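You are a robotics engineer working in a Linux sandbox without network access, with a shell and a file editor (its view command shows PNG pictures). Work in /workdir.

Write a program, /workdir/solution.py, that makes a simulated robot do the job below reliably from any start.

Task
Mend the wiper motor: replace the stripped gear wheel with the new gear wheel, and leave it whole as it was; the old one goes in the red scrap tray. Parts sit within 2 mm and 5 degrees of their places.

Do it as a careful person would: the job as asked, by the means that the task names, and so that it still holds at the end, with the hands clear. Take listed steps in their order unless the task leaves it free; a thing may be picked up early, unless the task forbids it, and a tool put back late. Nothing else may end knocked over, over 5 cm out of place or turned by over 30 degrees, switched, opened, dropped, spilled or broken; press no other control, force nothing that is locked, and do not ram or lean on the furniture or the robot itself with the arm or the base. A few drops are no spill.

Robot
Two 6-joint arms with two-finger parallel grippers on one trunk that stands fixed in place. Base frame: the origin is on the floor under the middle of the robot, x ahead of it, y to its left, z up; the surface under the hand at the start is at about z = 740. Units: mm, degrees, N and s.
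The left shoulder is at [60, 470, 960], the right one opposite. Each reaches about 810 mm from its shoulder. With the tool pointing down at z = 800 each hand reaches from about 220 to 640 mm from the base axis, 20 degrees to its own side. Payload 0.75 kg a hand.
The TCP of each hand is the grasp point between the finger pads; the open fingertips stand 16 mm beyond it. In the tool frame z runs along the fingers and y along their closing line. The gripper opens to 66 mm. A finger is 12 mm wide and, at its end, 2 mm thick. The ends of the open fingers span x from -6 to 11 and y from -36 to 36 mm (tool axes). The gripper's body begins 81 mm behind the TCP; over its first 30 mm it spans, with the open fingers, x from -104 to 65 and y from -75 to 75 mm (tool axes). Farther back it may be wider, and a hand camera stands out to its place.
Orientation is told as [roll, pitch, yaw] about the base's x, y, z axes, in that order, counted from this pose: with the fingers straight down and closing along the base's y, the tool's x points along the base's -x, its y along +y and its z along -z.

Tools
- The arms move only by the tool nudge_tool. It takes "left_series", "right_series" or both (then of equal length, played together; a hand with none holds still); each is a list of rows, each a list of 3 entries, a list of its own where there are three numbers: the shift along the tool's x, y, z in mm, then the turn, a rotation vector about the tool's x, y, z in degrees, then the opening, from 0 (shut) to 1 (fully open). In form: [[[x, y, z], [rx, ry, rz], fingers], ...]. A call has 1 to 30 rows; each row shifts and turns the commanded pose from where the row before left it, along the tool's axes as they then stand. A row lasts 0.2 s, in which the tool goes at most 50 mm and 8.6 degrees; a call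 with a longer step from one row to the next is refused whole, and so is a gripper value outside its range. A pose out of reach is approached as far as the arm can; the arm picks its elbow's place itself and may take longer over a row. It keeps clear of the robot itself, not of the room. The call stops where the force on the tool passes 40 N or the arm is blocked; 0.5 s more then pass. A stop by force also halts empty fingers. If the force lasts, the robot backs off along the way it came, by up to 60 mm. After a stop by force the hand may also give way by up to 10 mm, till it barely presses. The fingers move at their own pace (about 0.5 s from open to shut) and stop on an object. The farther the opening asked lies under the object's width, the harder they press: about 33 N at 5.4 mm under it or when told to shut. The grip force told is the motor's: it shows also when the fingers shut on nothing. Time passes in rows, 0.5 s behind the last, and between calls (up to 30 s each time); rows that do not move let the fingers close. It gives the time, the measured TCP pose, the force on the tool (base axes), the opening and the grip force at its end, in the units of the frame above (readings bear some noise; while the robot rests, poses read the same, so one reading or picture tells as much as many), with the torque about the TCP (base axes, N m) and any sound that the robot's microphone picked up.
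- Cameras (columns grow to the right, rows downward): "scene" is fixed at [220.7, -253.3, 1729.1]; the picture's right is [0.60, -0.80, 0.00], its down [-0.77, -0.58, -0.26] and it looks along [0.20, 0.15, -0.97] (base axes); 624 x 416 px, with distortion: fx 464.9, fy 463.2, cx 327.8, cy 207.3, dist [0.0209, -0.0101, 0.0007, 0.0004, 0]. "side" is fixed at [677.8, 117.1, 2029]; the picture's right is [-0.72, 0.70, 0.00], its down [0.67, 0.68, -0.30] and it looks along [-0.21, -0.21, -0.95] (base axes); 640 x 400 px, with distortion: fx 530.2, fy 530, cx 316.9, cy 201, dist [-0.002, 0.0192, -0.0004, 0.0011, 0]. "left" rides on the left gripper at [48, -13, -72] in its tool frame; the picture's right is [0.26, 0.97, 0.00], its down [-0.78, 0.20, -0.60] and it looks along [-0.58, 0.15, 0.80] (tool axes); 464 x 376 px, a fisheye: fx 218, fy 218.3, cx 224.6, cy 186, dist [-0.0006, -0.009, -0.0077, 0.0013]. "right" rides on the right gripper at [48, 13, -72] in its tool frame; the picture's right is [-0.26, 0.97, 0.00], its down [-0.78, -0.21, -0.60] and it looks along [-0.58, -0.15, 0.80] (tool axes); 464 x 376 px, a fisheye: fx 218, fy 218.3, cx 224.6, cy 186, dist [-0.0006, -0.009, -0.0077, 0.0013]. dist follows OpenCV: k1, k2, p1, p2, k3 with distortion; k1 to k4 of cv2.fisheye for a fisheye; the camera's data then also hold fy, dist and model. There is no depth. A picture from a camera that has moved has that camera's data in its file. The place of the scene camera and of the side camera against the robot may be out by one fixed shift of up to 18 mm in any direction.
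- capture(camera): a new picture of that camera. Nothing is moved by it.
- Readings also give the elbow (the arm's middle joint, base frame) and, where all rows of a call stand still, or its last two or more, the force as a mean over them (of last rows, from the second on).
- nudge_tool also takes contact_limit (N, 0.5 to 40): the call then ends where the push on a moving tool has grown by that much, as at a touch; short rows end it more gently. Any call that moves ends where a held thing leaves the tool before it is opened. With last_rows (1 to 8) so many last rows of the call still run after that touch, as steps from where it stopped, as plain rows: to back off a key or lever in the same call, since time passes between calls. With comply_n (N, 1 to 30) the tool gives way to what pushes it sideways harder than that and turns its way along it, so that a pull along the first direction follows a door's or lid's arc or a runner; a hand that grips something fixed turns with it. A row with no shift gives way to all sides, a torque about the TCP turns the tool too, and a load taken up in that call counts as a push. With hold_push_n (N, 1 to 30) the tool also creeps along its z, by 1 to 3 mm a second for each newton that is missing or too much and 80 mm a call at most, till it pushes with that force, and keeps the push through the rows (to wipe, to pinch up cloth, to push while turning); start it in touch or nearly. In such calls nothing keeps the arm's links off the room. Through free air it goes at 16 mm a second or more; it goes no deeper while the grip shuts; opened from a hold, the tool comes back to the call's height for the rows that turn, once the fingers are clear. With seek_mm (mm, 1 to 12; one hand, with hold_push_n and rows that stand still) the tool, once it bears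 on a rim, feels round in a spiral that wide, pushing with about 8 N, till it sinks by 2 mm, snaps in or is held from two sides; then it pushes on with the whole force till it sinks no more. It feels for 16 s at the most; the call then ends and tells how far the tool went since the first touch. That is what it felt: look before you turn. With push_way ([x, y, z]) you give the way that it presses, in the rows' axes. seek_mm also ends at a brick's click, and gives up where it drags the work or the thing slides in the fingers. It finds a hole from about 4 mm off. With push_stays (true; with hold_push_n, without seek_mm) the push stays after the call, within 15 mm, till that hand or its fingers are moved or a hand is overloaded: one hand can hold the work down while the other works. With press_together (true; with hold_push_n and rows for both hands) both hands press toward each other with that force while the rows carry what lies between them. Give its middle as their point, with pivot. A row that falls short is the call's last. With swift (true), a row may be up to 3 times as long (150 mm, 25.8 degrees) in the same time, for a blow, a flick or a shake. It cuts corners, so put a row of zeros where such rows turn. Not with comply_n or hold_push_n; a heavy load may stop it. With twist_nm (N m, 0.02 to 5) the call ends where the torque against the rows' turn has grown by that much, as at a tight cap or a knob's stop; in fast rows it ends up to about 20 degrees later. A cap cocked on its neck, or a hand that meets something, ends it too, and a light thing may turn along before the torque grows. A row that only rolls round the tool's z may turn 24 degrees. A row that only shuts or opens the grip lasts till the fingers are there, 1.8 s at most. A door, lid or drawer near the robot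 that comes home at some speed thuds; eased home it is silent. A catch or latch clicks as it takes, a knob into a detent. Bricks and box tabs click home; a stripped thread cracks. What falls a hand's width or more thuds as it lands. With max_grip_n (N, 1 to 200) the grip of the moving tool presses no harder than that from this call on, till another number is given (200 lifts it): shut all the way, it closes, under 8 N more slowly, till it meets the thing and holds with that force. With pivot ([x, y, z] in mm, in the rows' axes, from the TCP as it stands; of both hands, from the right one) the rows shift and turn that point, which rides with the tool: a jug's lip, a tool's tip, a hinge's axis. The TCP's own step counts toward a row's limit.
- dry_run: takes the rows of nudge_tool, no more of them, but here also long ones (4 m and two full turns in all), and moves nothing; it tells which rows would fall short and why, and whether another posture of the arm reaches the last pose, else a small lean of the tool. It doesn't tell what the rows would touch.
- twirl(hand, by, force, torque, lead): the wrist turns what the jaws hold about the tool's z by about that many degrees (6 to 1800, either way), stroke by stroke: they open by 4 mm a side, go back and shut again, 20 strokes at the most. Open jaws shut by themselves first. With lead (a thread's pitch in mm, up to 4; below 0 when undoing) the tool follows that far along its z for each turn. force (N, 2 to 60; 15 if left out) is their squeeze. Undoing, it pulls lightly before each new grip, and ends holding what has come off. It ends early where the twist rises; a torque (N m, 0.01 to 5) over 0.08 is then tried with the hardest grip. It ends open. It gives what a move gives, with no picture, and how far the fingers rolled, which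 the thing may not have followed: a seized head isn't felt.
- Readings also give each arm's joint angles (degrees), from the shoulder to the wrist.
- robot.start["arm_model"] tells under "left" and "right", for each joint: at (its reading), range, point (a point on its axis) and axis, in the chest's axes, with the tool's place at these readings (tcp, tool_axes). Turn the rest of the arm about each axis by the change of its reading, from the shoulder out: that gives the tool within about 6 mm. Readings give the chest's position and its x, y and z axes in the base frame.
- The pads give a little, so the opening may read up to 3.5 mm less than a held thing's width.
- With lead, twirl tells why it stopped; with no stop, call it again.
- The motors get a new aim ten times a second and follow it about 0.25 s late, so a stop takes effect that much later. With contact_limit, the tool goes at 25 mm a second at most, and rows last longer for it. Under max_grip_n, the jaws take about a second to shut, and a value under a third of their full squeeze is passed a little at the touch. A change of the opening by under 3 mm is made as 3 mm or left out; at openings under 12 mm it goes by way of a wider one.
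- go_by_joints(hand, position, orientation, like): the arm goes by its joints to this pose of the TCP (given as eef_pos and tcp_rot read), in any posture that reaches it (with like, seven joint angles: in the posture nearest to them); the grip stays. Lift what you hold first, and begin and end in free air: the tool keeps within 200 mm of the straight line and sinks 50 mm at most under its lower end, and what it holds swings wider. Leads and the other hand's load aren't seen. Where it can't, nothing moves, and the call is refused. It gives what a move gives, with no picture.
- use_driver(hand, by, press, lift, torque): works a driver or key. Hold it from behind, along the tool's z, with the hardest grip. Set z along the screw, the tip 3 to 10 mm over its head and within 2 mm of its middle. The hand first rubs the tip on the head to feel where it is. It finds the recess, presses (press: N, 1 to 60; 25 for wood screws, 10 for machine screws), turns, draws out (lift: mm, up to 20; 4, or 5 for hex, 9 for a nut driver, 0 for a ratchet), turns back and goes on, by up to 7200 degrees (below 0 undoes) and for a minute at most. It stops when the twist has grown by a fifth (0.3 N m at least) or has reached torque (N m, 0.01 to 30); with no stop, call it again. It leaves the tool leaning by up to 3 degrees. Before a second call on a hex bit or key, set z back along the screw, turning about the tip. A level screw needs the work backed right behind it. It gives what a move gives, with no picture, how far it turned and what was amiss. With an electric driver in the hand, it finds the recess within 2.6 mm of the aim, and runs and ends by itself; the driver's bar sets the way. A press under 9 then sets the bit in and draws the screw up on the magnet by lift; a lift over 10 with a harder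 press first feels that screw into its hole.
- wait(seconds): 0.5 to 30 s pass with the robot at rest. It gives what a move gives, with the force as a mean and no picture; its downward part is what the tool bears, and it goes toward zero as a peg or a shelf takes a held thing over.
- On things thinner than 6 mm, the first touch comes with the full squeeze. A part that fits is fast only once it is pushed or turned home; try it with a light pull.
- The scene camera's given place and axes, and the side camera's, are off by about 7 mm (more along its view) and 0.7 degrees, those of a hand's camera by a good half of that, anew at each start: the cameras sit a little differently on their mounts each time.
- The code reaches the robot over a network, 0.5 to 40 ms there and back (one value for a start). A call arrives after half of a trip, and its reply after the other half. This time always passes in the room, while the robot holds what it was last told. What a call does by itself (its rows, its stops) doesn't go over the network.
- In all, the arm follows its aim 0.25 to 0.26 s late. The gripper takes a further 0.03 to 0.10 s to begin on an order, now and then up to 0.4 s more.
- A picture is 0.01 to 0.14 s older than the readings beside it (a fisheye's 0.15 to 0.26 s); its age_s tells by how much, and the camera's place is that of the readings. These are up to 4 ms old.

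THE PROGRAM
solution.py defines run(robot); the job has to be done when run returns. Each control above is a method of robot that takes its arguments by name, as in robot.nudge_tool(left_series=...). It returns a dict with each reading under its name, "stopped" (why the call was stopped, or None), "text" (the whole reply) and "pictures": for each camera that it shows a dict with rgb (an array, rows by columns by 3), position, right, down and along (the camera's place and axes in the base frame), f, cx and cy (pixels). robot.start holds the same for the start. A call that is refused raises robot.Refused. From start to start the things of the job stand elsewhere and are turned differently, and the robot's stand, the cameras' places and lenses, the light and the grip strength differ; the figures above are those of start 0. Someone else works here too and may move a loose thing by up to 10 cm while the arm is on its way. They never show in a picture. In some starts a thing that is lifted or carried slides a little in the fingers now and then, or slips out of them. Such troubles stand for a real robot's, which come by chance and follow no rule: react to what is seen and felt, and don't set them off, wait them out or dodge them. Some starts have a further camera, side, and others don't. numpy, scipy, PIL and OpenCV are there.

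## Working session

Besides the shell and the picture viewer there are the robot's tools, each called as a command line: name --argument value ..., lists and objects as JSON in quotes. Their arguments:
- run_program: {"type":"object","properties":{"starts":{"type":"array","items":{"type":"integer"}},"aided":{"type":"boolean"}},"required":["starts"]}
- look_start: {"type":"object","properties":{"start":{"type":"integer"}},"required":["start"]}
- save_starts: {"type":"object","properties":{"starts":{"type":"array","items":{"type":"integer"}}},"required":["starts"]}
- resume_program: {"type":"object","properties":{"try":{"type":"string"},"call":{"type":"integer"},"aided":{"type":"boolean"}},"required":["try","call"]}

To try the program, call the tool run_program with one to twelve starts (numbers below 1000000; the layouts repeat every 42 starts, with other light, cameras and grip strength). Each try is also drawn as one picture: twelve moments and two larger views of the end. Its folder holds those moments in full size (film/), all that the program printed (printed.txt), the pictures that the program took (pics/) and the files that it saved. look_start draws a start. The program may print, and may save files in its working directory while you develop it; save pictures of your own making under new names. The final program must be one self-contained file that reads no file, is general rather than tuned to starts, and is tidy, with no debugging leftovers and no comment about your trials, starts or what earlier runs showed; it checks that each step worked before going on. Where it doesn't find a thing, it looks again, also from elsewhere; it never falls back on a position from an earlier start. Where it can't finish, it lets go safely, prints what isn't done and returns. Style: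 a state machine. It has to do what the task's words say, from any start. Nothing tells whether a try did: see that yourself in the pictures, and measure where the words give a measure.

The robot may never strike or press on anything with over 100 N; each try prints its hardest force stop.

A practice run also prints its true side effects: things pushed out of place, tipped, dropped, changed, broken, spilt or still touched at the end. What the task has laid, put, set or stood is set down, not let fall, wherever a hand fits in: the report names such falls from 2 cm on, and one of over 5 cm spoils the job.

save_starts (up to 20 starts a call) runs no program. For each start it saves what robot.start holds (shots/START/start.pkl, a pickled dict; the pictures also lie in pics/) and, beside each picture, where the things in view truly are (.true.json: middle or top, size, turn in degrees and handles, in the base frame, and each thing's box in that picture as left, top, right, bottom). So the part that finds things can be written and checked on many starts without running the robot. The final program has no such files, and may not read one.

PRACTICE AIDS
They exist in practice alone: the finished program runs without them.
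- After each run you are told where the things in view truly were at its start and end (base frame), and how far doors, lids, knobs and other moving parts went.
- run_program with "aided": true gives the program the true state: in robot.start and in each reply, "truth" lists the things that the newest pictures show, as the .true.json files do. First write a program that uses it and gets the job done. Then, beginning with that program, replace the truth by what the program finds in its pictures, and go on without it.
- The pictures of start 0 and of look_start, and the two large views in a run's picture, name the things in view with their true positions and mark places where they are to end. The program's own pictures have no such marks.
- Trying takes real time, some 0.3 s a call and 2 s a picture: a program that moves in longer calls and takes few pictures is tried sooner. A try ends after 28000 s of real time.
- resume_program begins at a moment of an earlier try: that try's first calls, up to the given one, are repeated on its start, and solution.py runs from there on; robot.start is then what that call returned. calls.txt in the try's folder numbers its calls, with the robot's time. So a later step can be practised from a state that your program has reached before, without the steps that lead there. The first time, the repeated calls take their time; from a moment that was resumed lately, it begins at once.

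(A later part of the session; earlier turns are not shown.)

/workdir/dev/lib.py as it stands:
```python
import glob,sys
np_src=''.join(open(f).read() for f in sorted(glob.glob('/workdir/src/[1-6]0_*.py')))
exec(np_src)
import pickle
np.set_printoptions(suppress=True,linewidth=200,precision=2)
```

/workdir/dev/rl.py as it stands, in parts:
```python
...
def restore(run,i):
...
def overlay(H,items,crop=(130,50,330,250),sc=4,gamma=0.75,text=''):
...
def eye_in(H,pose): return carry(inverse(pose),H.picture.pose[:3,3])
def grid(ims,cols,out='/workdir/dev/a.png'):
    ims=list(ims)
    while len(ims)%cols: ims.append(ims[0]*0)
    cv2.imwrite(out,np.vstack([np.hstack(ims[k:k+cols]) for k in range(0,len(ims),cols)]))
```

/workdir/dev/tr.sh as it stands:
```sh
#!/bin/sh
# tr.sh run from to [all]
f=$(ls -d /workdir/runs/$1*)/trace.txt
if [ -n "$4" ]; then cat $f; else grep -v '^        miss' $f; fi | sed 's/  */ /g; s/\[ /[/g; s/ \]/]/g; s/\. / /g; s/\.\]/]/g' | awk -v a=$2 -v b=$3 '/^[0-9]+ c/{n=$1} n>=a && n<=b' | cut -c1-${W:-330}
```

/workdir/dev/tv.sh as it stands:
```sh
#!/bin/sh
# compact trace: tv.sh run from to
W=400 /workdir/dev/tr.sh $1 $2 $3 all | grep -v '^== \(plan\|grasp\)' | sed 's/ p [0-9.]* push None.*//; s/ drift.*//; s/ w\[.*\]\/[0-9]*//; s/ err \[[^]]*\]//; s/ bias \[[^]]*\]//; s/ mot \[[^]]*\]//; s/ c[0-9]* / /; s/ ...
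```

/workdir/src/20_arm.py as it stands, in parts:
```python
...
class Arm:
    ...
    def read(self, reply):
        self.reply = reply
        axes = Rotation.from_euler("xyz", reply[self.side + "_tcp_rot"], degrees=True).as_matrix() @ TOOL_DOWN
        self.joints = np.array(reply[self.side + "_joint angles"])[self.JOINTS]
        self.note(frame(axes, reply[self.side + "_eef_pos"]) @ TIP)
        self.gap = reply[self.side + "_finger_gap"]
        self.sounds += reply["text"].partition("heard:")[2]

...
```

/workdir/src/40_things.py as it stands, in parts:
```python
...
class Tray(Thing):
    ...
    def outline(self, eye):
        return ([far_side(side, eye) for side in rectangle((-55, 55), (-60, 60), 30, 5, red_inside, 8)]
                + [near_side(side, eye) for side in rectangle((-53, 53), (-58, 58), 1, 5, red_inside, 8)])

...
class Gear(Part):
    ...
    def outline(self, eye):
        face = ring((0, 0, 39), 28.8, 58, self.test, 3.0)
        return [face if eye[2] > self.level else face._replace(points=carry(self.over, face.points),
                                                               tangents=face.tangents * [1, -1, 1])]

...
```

View /workdir/dev/a.png

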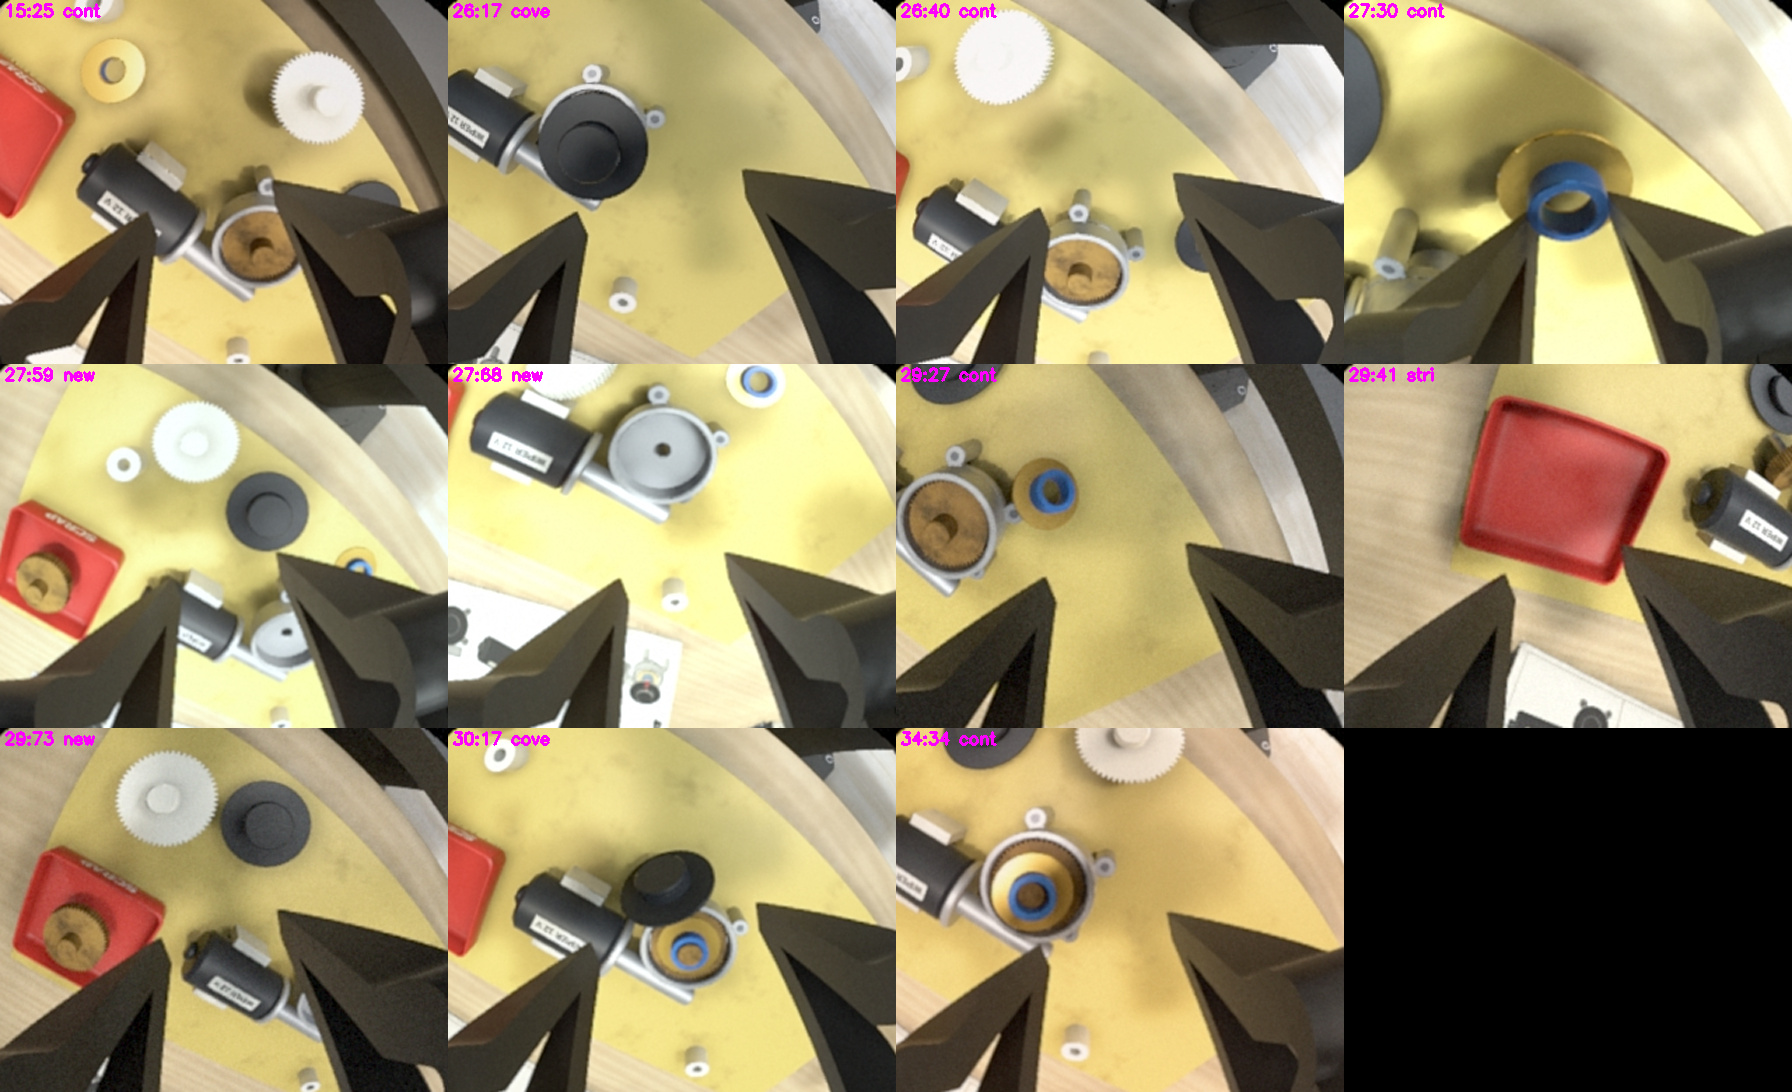

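```bash
cd /workdir && dev/tv.sh 023_start30 17 27 | cut -c1-150; echo; dev/tv.sh 023_start34 34 37 | cut -c1-150; echo; dev/tv.sh 023_start27 68 84 | cut -c1-150; echo; dev/tv.sh 023_start29 92 95 | cut -c1-150
```

```text
17 check tip [-45.7 -49.4 908.4] lm 0.89/63 F [-3.8 -3.2 -0.8] g 55.4 [] g[399, -83, 786]/62
 cover False [0.0, 0.0] (([-44.3, -48.5, 836.9]), ([-0.3, -0.9]))
18 check tip [1.8 -55.3 857.5] lm 0.88/58 F [-3.9 -4.2 -0.6] g 55.4 [('cov', 0.0), ('cov', 0.0), ('cov', 0.0)] g[399, -83, 786]/62 miss [-0.5 1.4 -0.6
 cover True [0.57, 0.57, 0.55, 0.55] (([-24.4, -34.9, 788.7]), ([8.3, 28.9]))
== approach cover t 65.1
19 approach tip [-24.3 -32.7 862.6] lm 0.88/62 F [-1.2 -2.2 0.1] g 55.4 [] g[399, -83, 786]/62 miss [-0.1 1.7 0.3 0 0 0.2]
 cover False [0.0, 0.0] (([-24.4, -34.9, 788.7]), ([8.3, 28.9]))
20 approach tip [2.6 -58.2 871] lm 0.89/67 F [-0.7 -1 -1.1] g 55.4 [('cov', 0.0), ('cov', 0.0), ('cov', 0.0)] g[399, -83, 786]/62 miss [-0.9 -0.1 -2.3
 cover False [0.44, 0.44] (([-24.4, -34.9, 788.7]), ([8.3, 28.9]))
21 approach tip [-21.4 -22.6 835.6] lm 0.74/61 F [-0.5 -0.1 -0.1] g 55.4 [] g[399, -83, 786]/62 miss [1.3 0.3 1.4 0.4 -0.2 -0]
 cover False [0.0, 0.0, 0.0, 0.0] None
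22 approach tip [-112.2 -130.3 950.8] lm 0.74/48 F [1.9 0.5 2.3] g 55.4 [] g[399, -83, 786]/62 miss [-1.6 -0.4 -0.2 0.1 -0.1 0.3]
23 approach tip [-3.5 -30.9 832.7] lm 0.75/60 F [-1.1 -0.5 0.5] g 55.4 [] g[399, -83, 786]/62 miss [-0.3 -1.1 -0.2 -0.3 0.3 0.2]
24 approach tip [-49 -2.3 849.1] lm 0.78/78 F [-3.5 -3.7 -0.5] g 55.4 [('cov', 0.0), ('cov', 0.0), ('cov', 0.0)] g[399, -83, 786]/62 miss [-0 0.6 -1.1
 cover False [0.0, 0.0] None
25 approach tip [-210.2 -146.9 835.3] lm 0.98/0 F [0.8 0.7 1.2] g 55.4 [] g[399, -83, 786]/62 miss [1.2 0.4 0.9 0.3 -0.5 -0.2]
26 approach tip [5.3 -58.8 853.8] lm 0.79/63 F [0.8 2 0.7] g 55.4 [('cov', 0.16), ('cov', 0.0), ('cov', 0.0)] g[399, -83, 786]/62 miss [0.3 0.5 -0.7 -
 cover False [0.28, 0.28, 0.27, 0.27] None
27 approach tip [-202.5 -67.6 834.9] lm 0.92/1 F [0.9 2.5 0] g 55.4 [] g[399, -83, 786]/62 miss [1.9 -1.6 0.2 -0 -0.2 -0.2]
 cover False [0.33, 0.32, 0.29, 0.28] None

34 check tip [-32 30.9 883] lm 0.88/79 F [-0.8 -1.3 0.8] g 43.7 [] c[427, -40, 811]/13
 contact disc False [0.0, 0.0] (([-31.6, 30.4, 835.4]), ([0.6, 0.2]))
 contact disc False [] (([-31.6, 30.4, 835.4]), ([0.6, 0.2]))
35 check tip [-110.8 -129.1 954] lm 0.78/45 F [1 1.3 1] g 43.7 [] c[427, -40, 811]/13 miss [-0.2 0 2.4 0.6 -0.3 0.2]
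36 check tip [-133.1 38.4 949.1] lm 0.88/99 F [-2.7 -2 0] g 43.7 [] c[427, -40, 811]/13 miss [-2 -1.6 0.1 -0.2 0 -0]
37 check tip [-107.8 -289.6 952.3] lm 0.81/0 F [-0.7 0 0.1] g 43.7 [] miss [1.1 0.7 1.8 0.8 -0.2 -0.3]

68 check tip [-0.3 -4.7 920.4] lm 0.96/101 F [-4.8 -6.8 -2.3] g 35.9 [] n[402, -84, 778]/143
 new gear wheel False [0.48, 0.05] (([-0 , -3 , 855.6]), ([-0.2, -0.9]))
69 check tip [-38.6 12.6 889.5] lm 0.97/109 F [1.7 2.8 1] g 35.9 [('new', 0.1), ('new', 0.1), ('new', 0.2)] n[402, -84, 778]/143 miss [-1.8 0.8 -2.9 -
 new gear wheel True [0.53, 0.49, 0.47, 0.44] (([-10.5, -11.1, 833]), ([-0., 0]))
== approach new gear wheel t 247.7
70 approach tip [-10.6 -11.5 895.7] lm 1.00/73 F [2 1.6 1.3] g 35.9 [] n[402, -84, 778]/143 miss [0.6 -0.4 -0.8 -0 -0 -0.2]
 new gear wheel True [0.81] (([-11.6, -11.4, 830.2]), ([-0., -0]))
71 approach tip [-13.1 -16 864] lm 0.96/80 F [1.7 2.7 1.5] g 35.9 [] n[402, -84, 778]/143 miss [1.8 -0.7 0.6 0.2 -0.2 0]
 new gear wheel True [0.72, 0.45] (([-13.3, -13.1, 822.4]), ([-0., -0]))
 new gear wheel True [0.72] (([-13.3, -13.1, 822.3]), ([-0., -0]))
72 grasp tip [-13.7 -12.6 843.4] lm 0.93/75 F [-3.4 -4.7 -0.2] g 35.9 [] n[402, -84, 778]/143 miss [0.6 1.2 4 0.1 0.1 0]
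 new gear wheel True [0.55] (([-14.5, -12.6, 822]), ([0., 0]))
73 grasp tip [-15.3 -11.1 832.8] lm 0.96/71 F [-2.8 -3.7 0.3] g 35.9 [] n[402, -84, 778]/143 miss [-0.3 1.8 -0.9 -0.1 0.3 -0.1]
 new gear wheel False [0.54, 0.53] (([-14.5, -12.6, 822]), ([0., 0]))
== approach new gear wheel t 262.6 miss [0.9 2.5 2.5 0.6 -0.4 0]
74 approach tip [-15.8 -13.5 886.2] lm 0.94/64 F [-2.6 -3.2 -0.3] g 35.9 [] n[402, -84, 778]/143 miss [-0.5 -0.8 -0.1 -0.3 0.3 -0.1]
 new gear wheel True [0.76] (([-11.3, -10 , 828.3]), ([0., 0]))
75 approach tip [-15.9 -13.7 860.2] lm 0.97/83 F [2.5 2.5 0.8] g 35.9 [] n[402, -84, 778]/143 miss [-1.3 0.4 -1.3 -0.1 -0.1 -0.2]
 new gear wheel True [0.61, 0.24] (([-13.7, -12.4, 821.9]), ([0., -0]))
 new gear wheel True [0.61] (([-13.7, -12.4, 821.6]), ([-0., -0]))
76 grasp tip [-14.2 -12.1 842] lm 0.97/76 F [-2.1 -2.5 0.4] g 35.9 [] n[402, -84, 778]/143 miss [0.5 0.6 3 0.2 -0 -0]
 new gear wheel True [0.67, 0.5] (([-13.4, -12 , 818.1]), ([0., -0]))
77 grasp tip [-12.5 -12.5 830.8] lm 0.97/73 F [-1.3 -2.5 0.9] g 35.9 [] n[402, -84, 778]/143 miss [1.5 -0.5 1.3 0.2 -0.1 0]
 new gear wheel True [0.64] (([-14.3, -12.5, 818.9]), ([-0., 0]))
78 grasp tip [-15.4 -13.2 826] lm 0.91/75 F [3.5 2.9 0.4] g 35.9 [] n[402, -84, 778]/143 miss [-1 -0.8 -5.5 -0 0.1 0.1]
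 new gear wheel True [0.62] (([-15.5, -12.9, 818.8]), ([-0., 0]))
79 grasp tip [-18.2 -13.3 828.7] lm 0.93/66 F [-2.9 -5 -0.8] g 35.9 [] n[402, -84, 778]/143 miss [-1.6 0.6 0.8 -0.3 0.4 0]
 new gear wheel False [0.52, 0.52] (([-15.5, -12.9, 818.8]), ([-0., 0]))
== approach new gear wheel t 280.6 miss [0.9 0.2 1.7 0.2 -0.1 -0.1]
80 approach tip [-16.8 -11.7 885.1] lm 0.93/68 F [-1.8 -2.5 0.4] g 35.9 [] n[402, -84, 778]/143 miss [-0.9 1.4 1.3 -0.1 0.2 0.3]
 new gear wheel True [0.74, 0.24] (([-11.7, -10.2, 829]), ([-0., -0]))
81 approach tip [-13.6 -13.1 864.8] lm 0.97/81 F [1.4 0.4 0.4] g 35.9 [] n[402, -84, 778]/143 miss [1.2 1.1 2.9 0.5 -0.3 -0.2]
 new gear wheel True [0.71, 0.51] (([-13.4, -12.2, 822.5]), ([-0., -0]))
 new gear wheel True [0.71] (([-13.3, -12.2, 822.3]), ([-0., -0]))
82 grasp tip [-15.5 -14.4 841.6] lm 0.95/78 F [-5.4 -6.3 -0.8] g 35.9 [] n[402, -84, 778]/143 miss [-1.1 -1.2 2 0.1 -0 0.2]
 new gear wheel True [0.55] (([-14.9, -13.2, 821.9]), ([-0., 0]))
83 grasp tip [-15.1 -13.9 831.5] lm 0.96/71 F [-1.6 -1.9 0] g 35.9 [] n[402, -84, 778]/143 miss [0.7 -0.4 -2.3 -0.1 -0 0]
 new gear wheel True [0.56] (([-15.6, -13.1, 820.5]), ([-0., 0]))
84 grasp tip [-15 -13.4 830.3] lm 0.94/68 F [3.3 3.1 1] g 35.9 [] n[402, -84, 778]/143 miss [0.9 -0.7 -1.8 0 -0 0]
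 new gear wheel True [0.57] (([-15.6, -13.1, 820]), ([-0., 0]))

92 approach tip [-71.2 30.7 824.7] lm 0.85/53 F [0.1 -1.5 0.1] g 43.7 [] c[320, 43, 773]/45
 contact disc True [0.83] (([-58.8, 33.9, 775.8]), ([-40.5, 8.4]))
93 grasp tip [-68.3 29.4 788.5] lm 0.80/46 F [-1.2 -2.9 0.7] g 43.7 [] c[320, 43, 773]/45 miss [0.2 -3.3 -1.6 -0.7 0.2 -0.2]
 contact disc True [0.81] (([-58.7, 33.9, 775.9]), ([-40.2, 8.7]))
 REPLY 231 right hand out of reach, approached as far as the arm can: row 4 (row 4: the arm would meet the robot's body; short by 3.0 mm and 0.0 degre
== give_up contact disc t 307.9
== withdraw contact disc t 307.9
```

```bash
cd /workdir && cat > dev/showc.py <<'E'
# showc.py run:idx:attr,... cols
exec(open('/workdir/dev/rl.py').read())
ims=[]; crop=eval(sys.argv[3]) if len(sys.argv)>3 else (70,0,390,260); sc=float(sys.argv[4]) if len(sys.argv)>4 else 1.4
for x in sys.argv[1].split(','):
    r,s,i,attr=x.split(':'); J,H,e=restore(f'{r}_start{s}',int(i)); t=getattr(J,attr)
    ims.append(overlay(H,[] if t.pose is None else [(t.pose,t.outline(eye_in(H,t.pose)),(0,0,255))],crop=crop,sc=sc,text=x))
grid(ims,int(sys.argv[2]))
E
python3 dev/showc.py 023:30:19:cover,023:30:20:cover,023:30:21:cover,023:34:35:disc,023:27:71:new,023:27:72:new,023:27:73:new,023:29:93:disc 4
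```

```text
(no output)
```

View /workdir/dev/a.png

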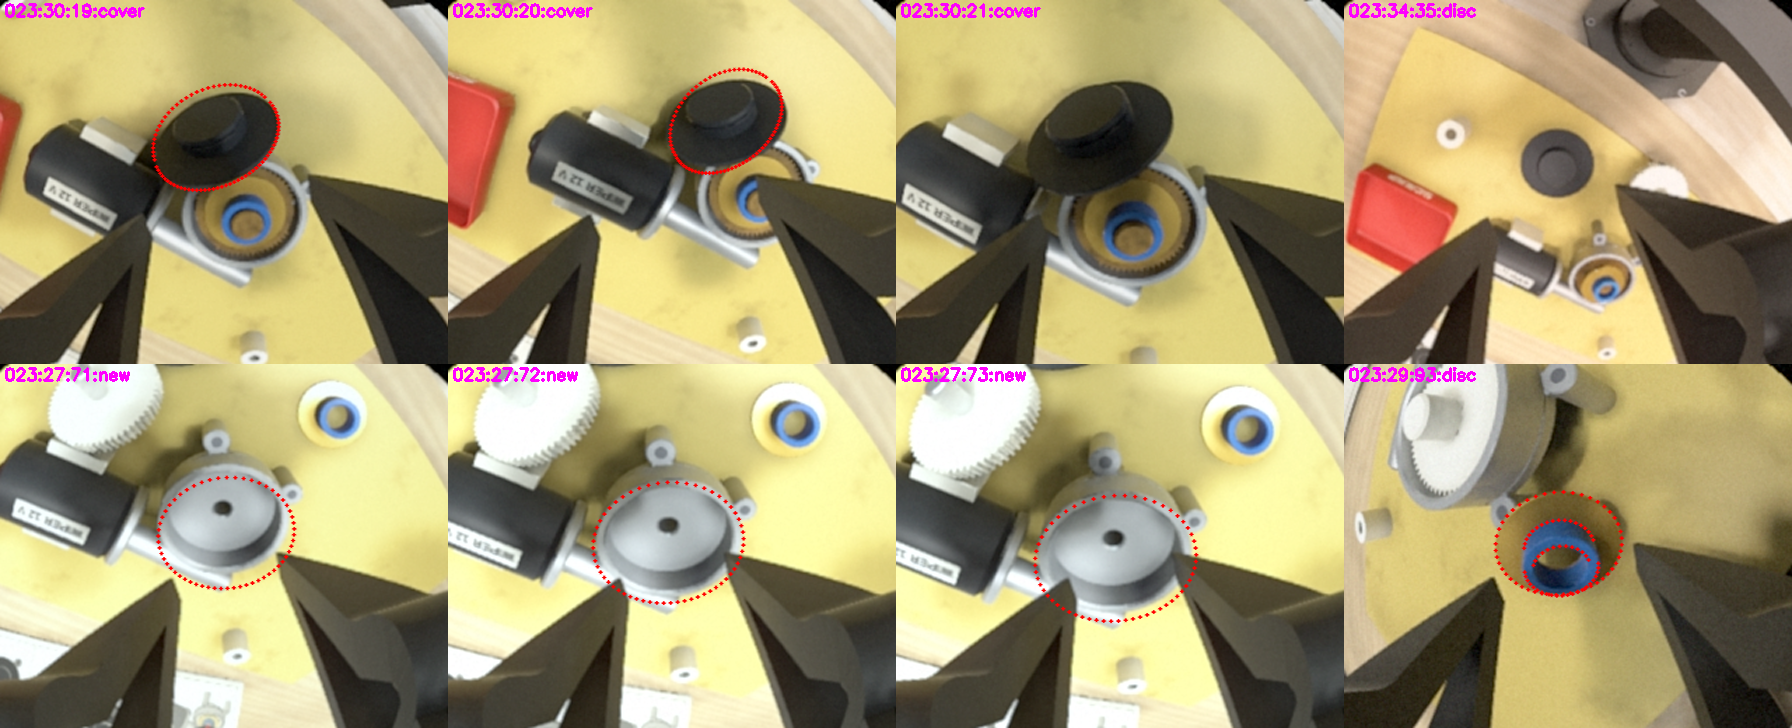

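```bash
cd /workdir && ls && wc -l src/*.py && cat mk.sh && cat src/10_geometry.py src/20_arm.py
```

```text
dev
mk.sh
pics
runs
shots
solution.py
src
start0
   75 src/10_geometry.py
  166 src/20_arm.py
  220 src/30_picture.py
  301 src/40_things.py
  349 src/50_hand.py
  370 src/60_job.py
 1481 total
#!/bin/sh
cd /workdir
if [ "$1" = final ]; then cat src/[1-6]0_*.py > solution.py; else cat src/[1-6]0_*.py dev/tail.py $1 > solution.py; fi
python3 -c "import ast;ast.parse(open('solution.py').read())"; wc -l solution.py
"""Mend the wiper motor: swap the stripped gear wheel for the new one and close the case again.

All places are told in the board's frame: its origin lies under the gear case, x runs across the board away
from the robot, y along it, and z is the height over the floor.  Each picture of the right hand's camera is
fitted to the board and the motor, which tells where the fingertips truly are.  Units: mm, degrees, N.
"""
from collections import namedtuple
from itertools import product

import cv2
import numpy as np
from scipy.spatial.transform import Rotation

UP = np.array([0.0, 0.0, 1.0])


# ---------------------------------------------------------------------------------------------- geometry

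def turn(rotvec):
    return Rotation.from_rotvec(rotvec, degrees=True).as_matrix()


def rotvec(matrix):
    return Rotation.from_matrix(matrix).as_rotvec(degrees=True)


def frame(axes=np.eye(3), origin=(0, 0, 0)):
    pose = np.eye(4)
    pose[:3, :3], pose[:3, 3] = axes, origin
    return pose


def inverse(pose):
    return frame(pose[:3, :3].T, -pose[:3, :3].T @ pose[:3, 3])


def carry(pose, points):
    return np.asarray(points, float) @ pose[:3, :3].T + pose[:3, 3]


def offset(pose, step):
    """The pose shifted by step[:3] and turned about its own origin by step[3:], both in the parent's axes."""
    step = np.asarray(step, float)
    axes = turn(step[3:]) @ pose[:3, :3] if len(step) > 3 else pose[:3, :3]
    return frame(axes, pose[:3, 3] + step[:3])


def difference(start, end):
    """The step with which offset() leads from start to end."""
    return np.r_[end[:3, 3] - start[:3, 3], rotvec(end[:3, :3] @ start[:3, :3].T)]


def length(vector):
    return float(np.linalg.norm(vector))


def unit(vectors):
    return vectors / (np.linalg.norm(vectors, axis=-1, keepdims=True) + 1e-12)


def angle(a, b):
    return float(np.degrees(np.arccos(np.clip(unit(a) @ unit(b), -1, 1))))


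def swing(a, b):
    """The shortest turn that takes direction a to direction b."""
    axis = np.cross(a, b)
    return turn(unit(axis if length(axis) > 1e-9 else np.cross(a, [0.6, 0.8, 0.0])) * angle(a, b))


def square(axes):
    u, _, vt = np.linalg.svd(np.asarray(axes, float))
    return u @ vt


# --------------------------------------------------------------------------------------------------- arm

TOOL_DOWN = np.diag([-1.0, 1.0, -1.0])
TIP = frame(origin=(3.8, 0.0, 16.5))          # the middle between the fingertips, in the tool's frame
FULL_GAP = 66.0


def leaning(place, yaw, lean):
    """The tips at a place, pointing down and by lean degrees towards yaw."""
    return frame(turn(UP * yaw) @ turn([0, -lean, 0]) @ TOOL_DOWN, place)


class Arm:
    """Moves the fingertips of one arm, in the robot's base frame.

    Friction holds each joint until its command leads it by some angle, most of all the shoulder when it lifts,
    and the commands drift.  Both are learnt from the readings and made up for, so that the tips keep their line.
    """

    JOINTS = [0, 1, 3, 4, 5, 6]
    FINE = np.array([0.02, 0.03, 0.05, 0.1, 0.06, 0.2])         # travel too small to ask of a joint
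    FRICTION = np.array([0.13, 0.3, 0.2, 0.1, 0.2, 0.15])       # the lead that sets a joint going
    STIFFNESS = np.array([4.0, 3.6, 5.2, 2.3, 2.3, 2.3])        # N m a degree

    def __init__(self, robot, side):
        self.robot, self.side = robot, side
        model = robot.start["arm_model"][side]
        chest = frame(square(np.transpose(robot.start["chest axes"])), robot.start["chest position"])
        self.zero = np.array(model["at"])[self.JOINTS]
        self.limits = np.array(model["range"])[self.JOINTS]
        self.pivots = carry(chest, np.array(model["point"])[self.JOINTS])
        self.axes = unit(np.array(model["axis"])[self.JOINTS]) @ chest[:3, :3].T
        self.home = chest @ frame(square(np.transpose(model["tool_axes"])), model["tcp"]) @ TIP
        self.shoulder = self.pivots[1]
        self.bias = np.zeros(6)                 # from each joint's reading to its true angle
        self.drift, self.sounds = np.zeros(6), ""
        self.heave = 3.5                        # the lifting shoulder's further lead, for each metre of reach
        self.read(robot.start)
        self.command, self.opening = self.told, 1.0

    def read(self, reply):
        self.reply = reply
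        axes = Rotation.from_euler("xyz", reply[self.side + "_tcp_rot"], degrees=True).as_matrix() @ TOOL_DOWN
        self.joints = np.array(reply[self.side + "_joint angles"])[self.JOINTS]
        self.note(frame(axes, reply[self.side + "_eef_pos"]) @ TIP)
        self.gap = reply[self.side + "_finger_gap"]
        self.sounds += reply["text"].partition("heard:")[2]

    def note(self, told):
        """Takes the pose of the tips as the motors tell it, and corrects it."""
        self.told, self.joints = told, self.solve(told, self.joints)[0] + self.bias
        self.pose = self.forward(self.joints)[0]

    def forward(self, joints):
        """The pose of the tips at these joint angles, and its change per degree of each joint."""
        chain, axes, pivots = np.eye(4), [], []
        for axis, pivot, change in zip(self.axes, self.pivots, joints - self.zero):
            axes.append(chain[:3, :3] @ axis)
            pivots.append(carry(chain, pivot))
            spin = turn(axis * change)
            chain = chain @ frame(spin, pivot - spin @ pivot)
        pose = chain @ self.home
        return pose, np.vstack([np.radians(np.cross(axes, pose[:3, 3] - pivots)).T, np.transpose(axes)])

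    def solve(self, pose, joints):
        """Joint angles for a pose, near the given ones, and whether they reach it with room to spare."""
        joints = np.array(joints, float)
        for _ in range(40):
            now, slope = self.forward(joints)
            change = np.linalg.solve(slope.T @ slope + 1e-4 * np.eye(6), slope.T @ difference(now, pose))
            joints += change / max(1.0, np.abs(change).max() / 12)
            if np.abs(change).max() < 2e-3:
                inside = np.all((joints > self.limits[:, 0] + 4) & (joints < self.limits[:, 1] - 4))
                return joints, bool(inside and joints[2] > 10)
        return joints, False

    def reaches(self, pose):
        """Whether the arm takes the pose with its joints well bent, and bent the usual way, and clear of the trunk."""
        away = pose[:3, 3] - self.shoulder
        joints, reached = self.solve(pose, [np.degrees(np.arctan2(away[1], away[0])), 10, 80, 0, 80, 0])
        if not (reached and joints[2] > 32 and abs(joints[3]) < 110 and joints[4] > 18 and abs(joints[5]) < 160):
            return False
        row = self.row(offset(self.forward(joints - self.bias)[0], (-6, 0, -4)), max(0.6, self.opening))
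        return pose[0, 3] > 285 or "body" not in self.robot.dry_run(**{self.side + "_series": [row]})["text"]

    def aim(self, joints, travel, push):
        """The command that takes each joint by its travel to these angles, and then pushes with a force."""
        pose, slope = self.forward(joints)
        going = np.sign(travel) * (np.abs(travel) > self.FINE)
        lead = self.drift + self.FRICTION * going + np.degrees(slope[:3]).T @ push / 1000 / self.STIFFNESS
        lead[1] -= (0.0, 0.1, 1.0)[1 - int(going[1])] * self.heave * length((pose[:3, 3] - self.shoulder)[:2]) / 1000
        return self.forward(joints - self.bias + lead)[0]

    def row(self, pose, opening):
        """The row that leads from the commanded pose to this one."""
        step = TIP @ inverse(self.command) @ pose @ inverse(TIP)
        return [step[:3, 3].tolist(), rotvec(step[:3, :3]).tolist(), float(opening)]

    def send(self, poses):
        """Commands one row for each pose, or several where it is a long way."""
        rows = []
        for pose in poses:
            shift, spin, _ = self.row(pose, 0)
            parts = int(max(length(shift) / 45, length(spin) / 8)) + 1
            start, whole = self.command, difference(self.command, pose)
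            for part in range(1, parts + 1):
                target = offset(start, whole * part / parts)
                rows.append(self.row(target, self.opening))
                self.command = target
        for first in range(0, len(rows), 30):
            self.read(self.robot.nudge_tool(**{self.side + "_series": rows[first:first + 30]}))
            if self.reply["stopped"]:
                raise self.halt(Stopped(self.reply["stopped"]))
            if "out of reach" in self.reply["text"]:
                raise self.halt(OutOfReach(self.command[:3, 3].round()))

    def halt(self, trouble):
        """After a call that was cut short, the commanded pose is where the arm stands."""
        self.command, self.drift = self.told, np.zeros(6)
        return trouble

    def move(self, goal, pace=25.0, push=None):
        """Goes straight to the goal, at most pace mm a row, and leaves the joints slack.

        A move that may touch something is given a push, which may be nought; if it is held up, it teaches nothing.
        """
        start, way = self.pose, difference(self.pose, goal)
        count = int(max(length(way[:3]) / pace, length(way[3:]) / min(6.0, pace))) + 1
        path = [self.joints]
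        for row in range(1, count + 1):
            joints, reached = self.solve(offset(start, way * row / count), path[-1])
            if not reached and row == count:
                raise OutOfReach(goal[:3, 3].round())
            path.append(joints)
        span = max(1, int(np.ceil(count / max(1.0, length(way[:3]) / 12))))
        travels = [path[min(count, max(row, span))] - path[max(0, row - span)] for row in range(1, count + 1)]
        none = np.zeros(3)
        aims = [self.aim(path[0], travels[0], none)] * (count > 1)
        aims += [self.aim(joints, travel, none) for joints, travel in zip(path[1:], travels)]
        if push is not None and push.any():
            aims += [self.aim(path[-1], travels[-1], push * share) for share in (0.25, 0.5, 0.75, 1.0)]
        self.send(aims + aims[-1:] * 3 + [self.aim(path[-1], np.zeros(6), none)])
        miss = length(difference(self.pose, goal)[:3])
        if push is None and miss > 14:
            self.send([self.told])
            raise self.halt(Stopped("the arm was held up"))
        if push is None or (not push.any() and miss < 0.35 * length(way[:3])):
            short = np.clip(path[-1] - self.joints, -0.8, 0.8) * (np.abs(travels[-1]) > self.FINE)
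            if travels[-1][1] < 0:
                self.heave = np.clip(self.heave - 0.6 * short[1], 2.0, 6.0)
                short[1] *= 0.4
            self.drift = np.clip(self.drift + 0.6 * short, -2, 2)

    def fingers(self, gap):
        self.opening = min(1.0, gap / FULL_GAP)
        self.send([self.command] * 3)


class Stopped(Exception):
    """The robot ended a move by itself."""


class OutOfReach(Exception):
    """The arm cannot take a pose."""
```

```bash
cd /workdir && cat src/30_picture.py
```

```text
# ---------------------------------------------------------------------------------------------- pictures

def brightness(rgb):
    return rgb.mean(-1)


def yellowness(rgb):
    return (2 * rgb[..., 1] - rgb[..., 0] - rgb[..., 2]) / (rgb.sum(-1) + 10)


def warmth(rgb):
    return (rgb[..., 1] - rgb[..., 2]) / (rgb[..., 1] + rgb[..., 2] + 10)


def blueness(rgb):
    return (rgb[..., 2] - rgb[..., 0]) / (rgb[..., 2] + rgb[..., 0] + 20)


def redness(rgb):
    return (rgb[..., 0] - rgb[..., 1]) / (rgb[..., 0] + rgb[..., 1] + 20)


def ramp(value, none, full):
    return np.clip((value - none) / (full - none), 0, 1)


class Picture:
    """One picture of a hand camera, with its fisheye lens."""

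    VIEW_RADIUS, LAST_ROW = 226, 275

    def __init__(self, data):
        self.rgb = cv2.GaussianBlur(np.asarray(data["rgb"], np.float32), (0, 0), 0.6)
        self.pose = frame(square(np.transpose([data["right"], data["down"], data["along"]])), data["position"])
        self.focal = np.array([data["f"], data["fy"]])
        self.centre = np.array([data["cx"], data["cy"]])
        self.bend = np.r_[data["dist"][3::-1], 1.0]
        self.hidden = np.ones(self.rgb.shape[:2], np.uint8)
        cv2.circle(self.hidden, tuple(self.centre.astype(int).tolist()), self.VIEW_RADIUS, 0, -1)
        self.hidden[self.LAST_ROW:] = 1

    def pixels(self, points):
        """Where points of the camera's frame show."""
        radius = np.hypot(points[..., 0], points[..., 1]) + 1e-9
        theta = np.minimum(np.arctan2(radius, points[..., 2]), 1.6)
        scale = theta * np.polyval(self.bend, theta ** 2) / radius
        return points[..., :2] * scale[..., None] * self.focal + self.centre

    def rays(self, pixels):
        flat = (np.asarray(pixels, float) - self.centre) / self.focal
        radius = np.linalg.norm(flat, axis=-1, keepdims=True) + 1e-9
        theta = radius
        for _ in range(5):
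            theta = radius / np.polyval(self.bend, theta ** 2)
        return np.concatenate([flat * np.sin(theta) / radius, np.cos(theta)], -1)

    def shape(self, pose, pieces, margin=0):
        """The mask of convex pieces, each a cloud of points in a frame with that pose."""
        mask = np.zeros(self.hidden.shape, np.uint8)
        for piece in pieces:
            points = carry(inverse(self.pose) @ pose, piece)
            points = points[unit(points)[:, 2] > 0.1]
            if len(points) > 2:
                hull = cv2.convexHull(self.pixels(points).round().astype(np.int32))
                cv2.fillConvexPoly(mask, hull, 1)
                if margin:
                    cv2.polylines(mask, [hull], True, 1, 2 * margin)
        return mask

    def hidden_by(self, things):
        mask = self.hidden.copy()
        for thing in things:
            if thing.pose is not None:
                mask |= self.shape(thing.pose, thing.pieces, 2)
        return mask

    def colours(self, pixels):
        pixels = np.atleast_2d(pixels).astype(np.float32)
        maps = pixels.reshape(-1, pixels.shape[-2], 2)
        return cv2.remap(self.rgb, maps, None, cv2.INTER_LINEAR).reshape(pixels.shape[:-1] + (3,))

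    def shows(self, pixels, hidden=None):
        hidden = self.hidden if hidden is None else hidden
        column, row = np.moveaxis(np.round(pixels).astype(int), -1, 0)
        rows, columns = hidden.shape
        inside = (column > 2) & (column < columns - 3) & (row > 2) & (row < rows - 3)
        return inside & (hidden[row.clip(0, rows - 1), column.clip(0, columns - 1)] == 0)

    def share(self, points, likeness, hidden=None):
        """The share of those points that show which have a colour; nothing where few of them show."""
        pixels = self.pixels(carry(inverse(self.pose), points))
        shown = self.shows(pixels, hidden)
        return likeness(self.colours(pixels))[shown].mean() if shown.mean() > 0.25 else np.nan

    def edges(self, pixels, normals, reach, test, grain):
        """Looks along each normal for the best edge that passes test(inner colour, outer colour).

        Where the edge has teeth, grain pixels apart, the darkest colour along it counts: that finds their roots.
        """
        steps = 0.5 * np.arange(-6 - int(2 * reach), 7 + int(2 * reach))
        line = pixels[:, None] + normals[:, None] * steps[:, None]
        across = (normals[:, ::-1] * [-1, 1])[:, None] * np.maximum(2.5, grain)[:, None, None]
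        samples = [self.colours(line + across * share) for share in (-0.4, -0.2, 0.0, 0.2, 0.4)]
        profile = np.min(samples, 0) if grain.any() else np.mean(samples, 0)
        jump = np.linalg.norm(profile[:, 4:-8] - profile[:, 8:-4], axis=2)
        steps = steps[6:-6]
        good = test(profile[:, 1:-11], profile[:, 11:-1]) & (jump > 8)
        good[:, 1:-1] &= (jump[:, 1:-1] >= jump[:, :-2]) & (jump[:, 1:-1] > jump[:, 2:])
        good[:, [0, -1]] = False
        score = good * np.sqrt(jump) * np.exp(-0.5 * (steps / reach) ** 2)
        rows, best = np.arange(len(pixels)), score.argmax(1).clip(1, len(steps) - 2)
        low, top, high = (jump[rows, best + k] for k in (-1, 0, 1))
        distance = steps[best] + 0.25 * (low - high) / np.minimum(low - 2 * top + high, -1e-6)
        return pixels + normals * distance[:, None], score[rows, best] > 0

    def plan_view(self, height, hidden, cell):
        """The picture as seen from straight above on a level plane: places, colours, and which of them show."""
        x, y = np.meshgrid(*(np.arange(-450, 451, cell) + self.pose[k, 3] for k in (0, 1)), indexing="ij")
        places = np.stack([x, y, np.full(x.shape, height)], -1)
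        pixels = self.pixels(carry(inverse(self.pose), places))
        steep = unit(places - self.pose[:3, 3])[..., 2] < -0.35
        return places, self.colours(pixels), steep & self.shows(pixels, hidden)


# A piece of outline: points, their tangents (anticlockwise round the inside, as the camera sees it),
# a test of the colours on its two sides, and the length of its teeth.
Edge = namedtuple("Edge", "points tangents test grain", defaults=[0.0])
# A rigid thing in a picture: place(parameters) is its pose in the camera's frame, outline(eye) its edges from there.
Body = namedtuple("Body", "picture place outline hidden")
Fit = namedtuple("Fit", "values found sought")


def stroke(start, end, count, test, margin=0.0):
    start, end = np.array(start, float), np.array(end, float)
    shares = margin + (1 - 2 * margin) * (np.arange(count) + 0.5) / count
    return Edge(start + (end - start) * shares[:, None], np.tile(unit(end - start), (count, 1)), test)


def rectangle(xs, ys, z, spacing, test, margin=0.0):
    corners = np.array([(xs[0], ys[0], z), (xs[1], ys[0], z), (xs[1], ys[1], z), (xs[0], ys[1], z)], float)
    return [stroke(a, b, max(1, int(length(b - a) / spacing)), test, margin / length(b - a))
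            for a, b in zip(corners, np.roll(corners, -1, 0))]


def ring(centre, radius, count, test=None, grain=0.0):
    turns = np.arange(count) * 2 * np.pi / count
    outward = np.stack([np.cos(turns), np.sin(turns), 0 * turns], 1)
    return Edge(np.array(centre, float) + radius * outward, np.cross(UP, outward), test, grain)


def only(edge, keep):
    return edge._replace(points=edge.points[keep], tangents=edge.tangents[keep])


def facing(edge, eye):
    """How squarely the wall under each point of a level outline faces the eye, from -1 to 1."""
    return (np.cross(edge.tangents, UP) * unit(eye - edge.points)).sum(1)


def far_side(edge, eye):
    return only(edge, facing(edge, eye) <= 0)


def near_side(edge, eye):
    return only(edge, facing(edge, eye) > 0)


def silhouette(bottom, top, eye):
    """The outline of a drum between two rings, as seen from any side."""
    edges = []
    for edge, side in ((bottom, -1), (top, 1)):
        above = np.sign(eye[2] - edge.points[0, 2])
        edge = only(edge, facing(edge, eye) * above * side <= 0)
        edges.append(edge._replace(tangents=edge.tangents * above))
    return edges


def fit(bodies, prior, reaches):
    """Finds the parameters at which the bodies' outlines lie on their pictures' edges.

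    prior holds how far each parameter may be from zero; the edges are sought anew within each of the reaches.
    """
    prior = np.asarray(prior, float)
    values = np.zeros(len(prior))
    for reach in reaches:
        matches, sought = [], []
        for body in bodies:
            picture, pose = body.picture, body.place(values)
            parts = [(np.zeros((0, 3)), np.zeros((0, 2)), np.zeros((0, 2)))]
            sought.append(0)
            for edge in body.outline(inverse(pose)[:3, 3]):
                pixels = picture.pixels(carry(pose, edge.points))
                keep = picture.shows(pixels, body.hidden)
                if not keep.any():
                    continue
                edge, pixels = only(edge, keep), pixels[keep]
                along = (picture.pixels(carry(pose, edge.points + 0.1 * edge.tangents)) - pixels) / 0.1
                normals = unit(along)[:, ::-1] * [-1, 1]
                grain = edge.grain * np.linalg.norm(along, axis=1)
                found, good = picture.edges(pixels, normals, reach, edge.test, grain)
                good &= picture.shows(found, body.hidden)
                parts.append((edge.points[good], found[good], normals[good]))
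                sought[-1] += len(pixels)
            matches.append([np.concatenate(column) for column in zip(*parts)])

        def misses(trial):
            return [((body.picture.pixels(carry(body.place(trial), points)) - found) * normals).sum(1)
                    for body, (points, found, normals) in zip(bodies, matches)]

        scale = max(0.4, reach / 5)
        for _ in range(4):
            miss = np.concatenate(misses(values))
            slope = np.stack([np.concatenate(misses(values + step)) - miss
                              for step in 0.01 * np.eye(len(values))], 1) / 0.01
            weight = 1 / (1 + (miss / scale) ** 2) / (2 * scale) ** 2
            normal = slope.T @ (slope * weight[:, None]) + np.diag(prior ** -2)
            values = values - np.linalg.solve(normal, slope.T @ (weight * miss) + values / prior ** 2)
    return Fit(values, np.array([(np.abs(miss) < 1.0).sum() for miss in misses(values)]), np.array(sought))
```

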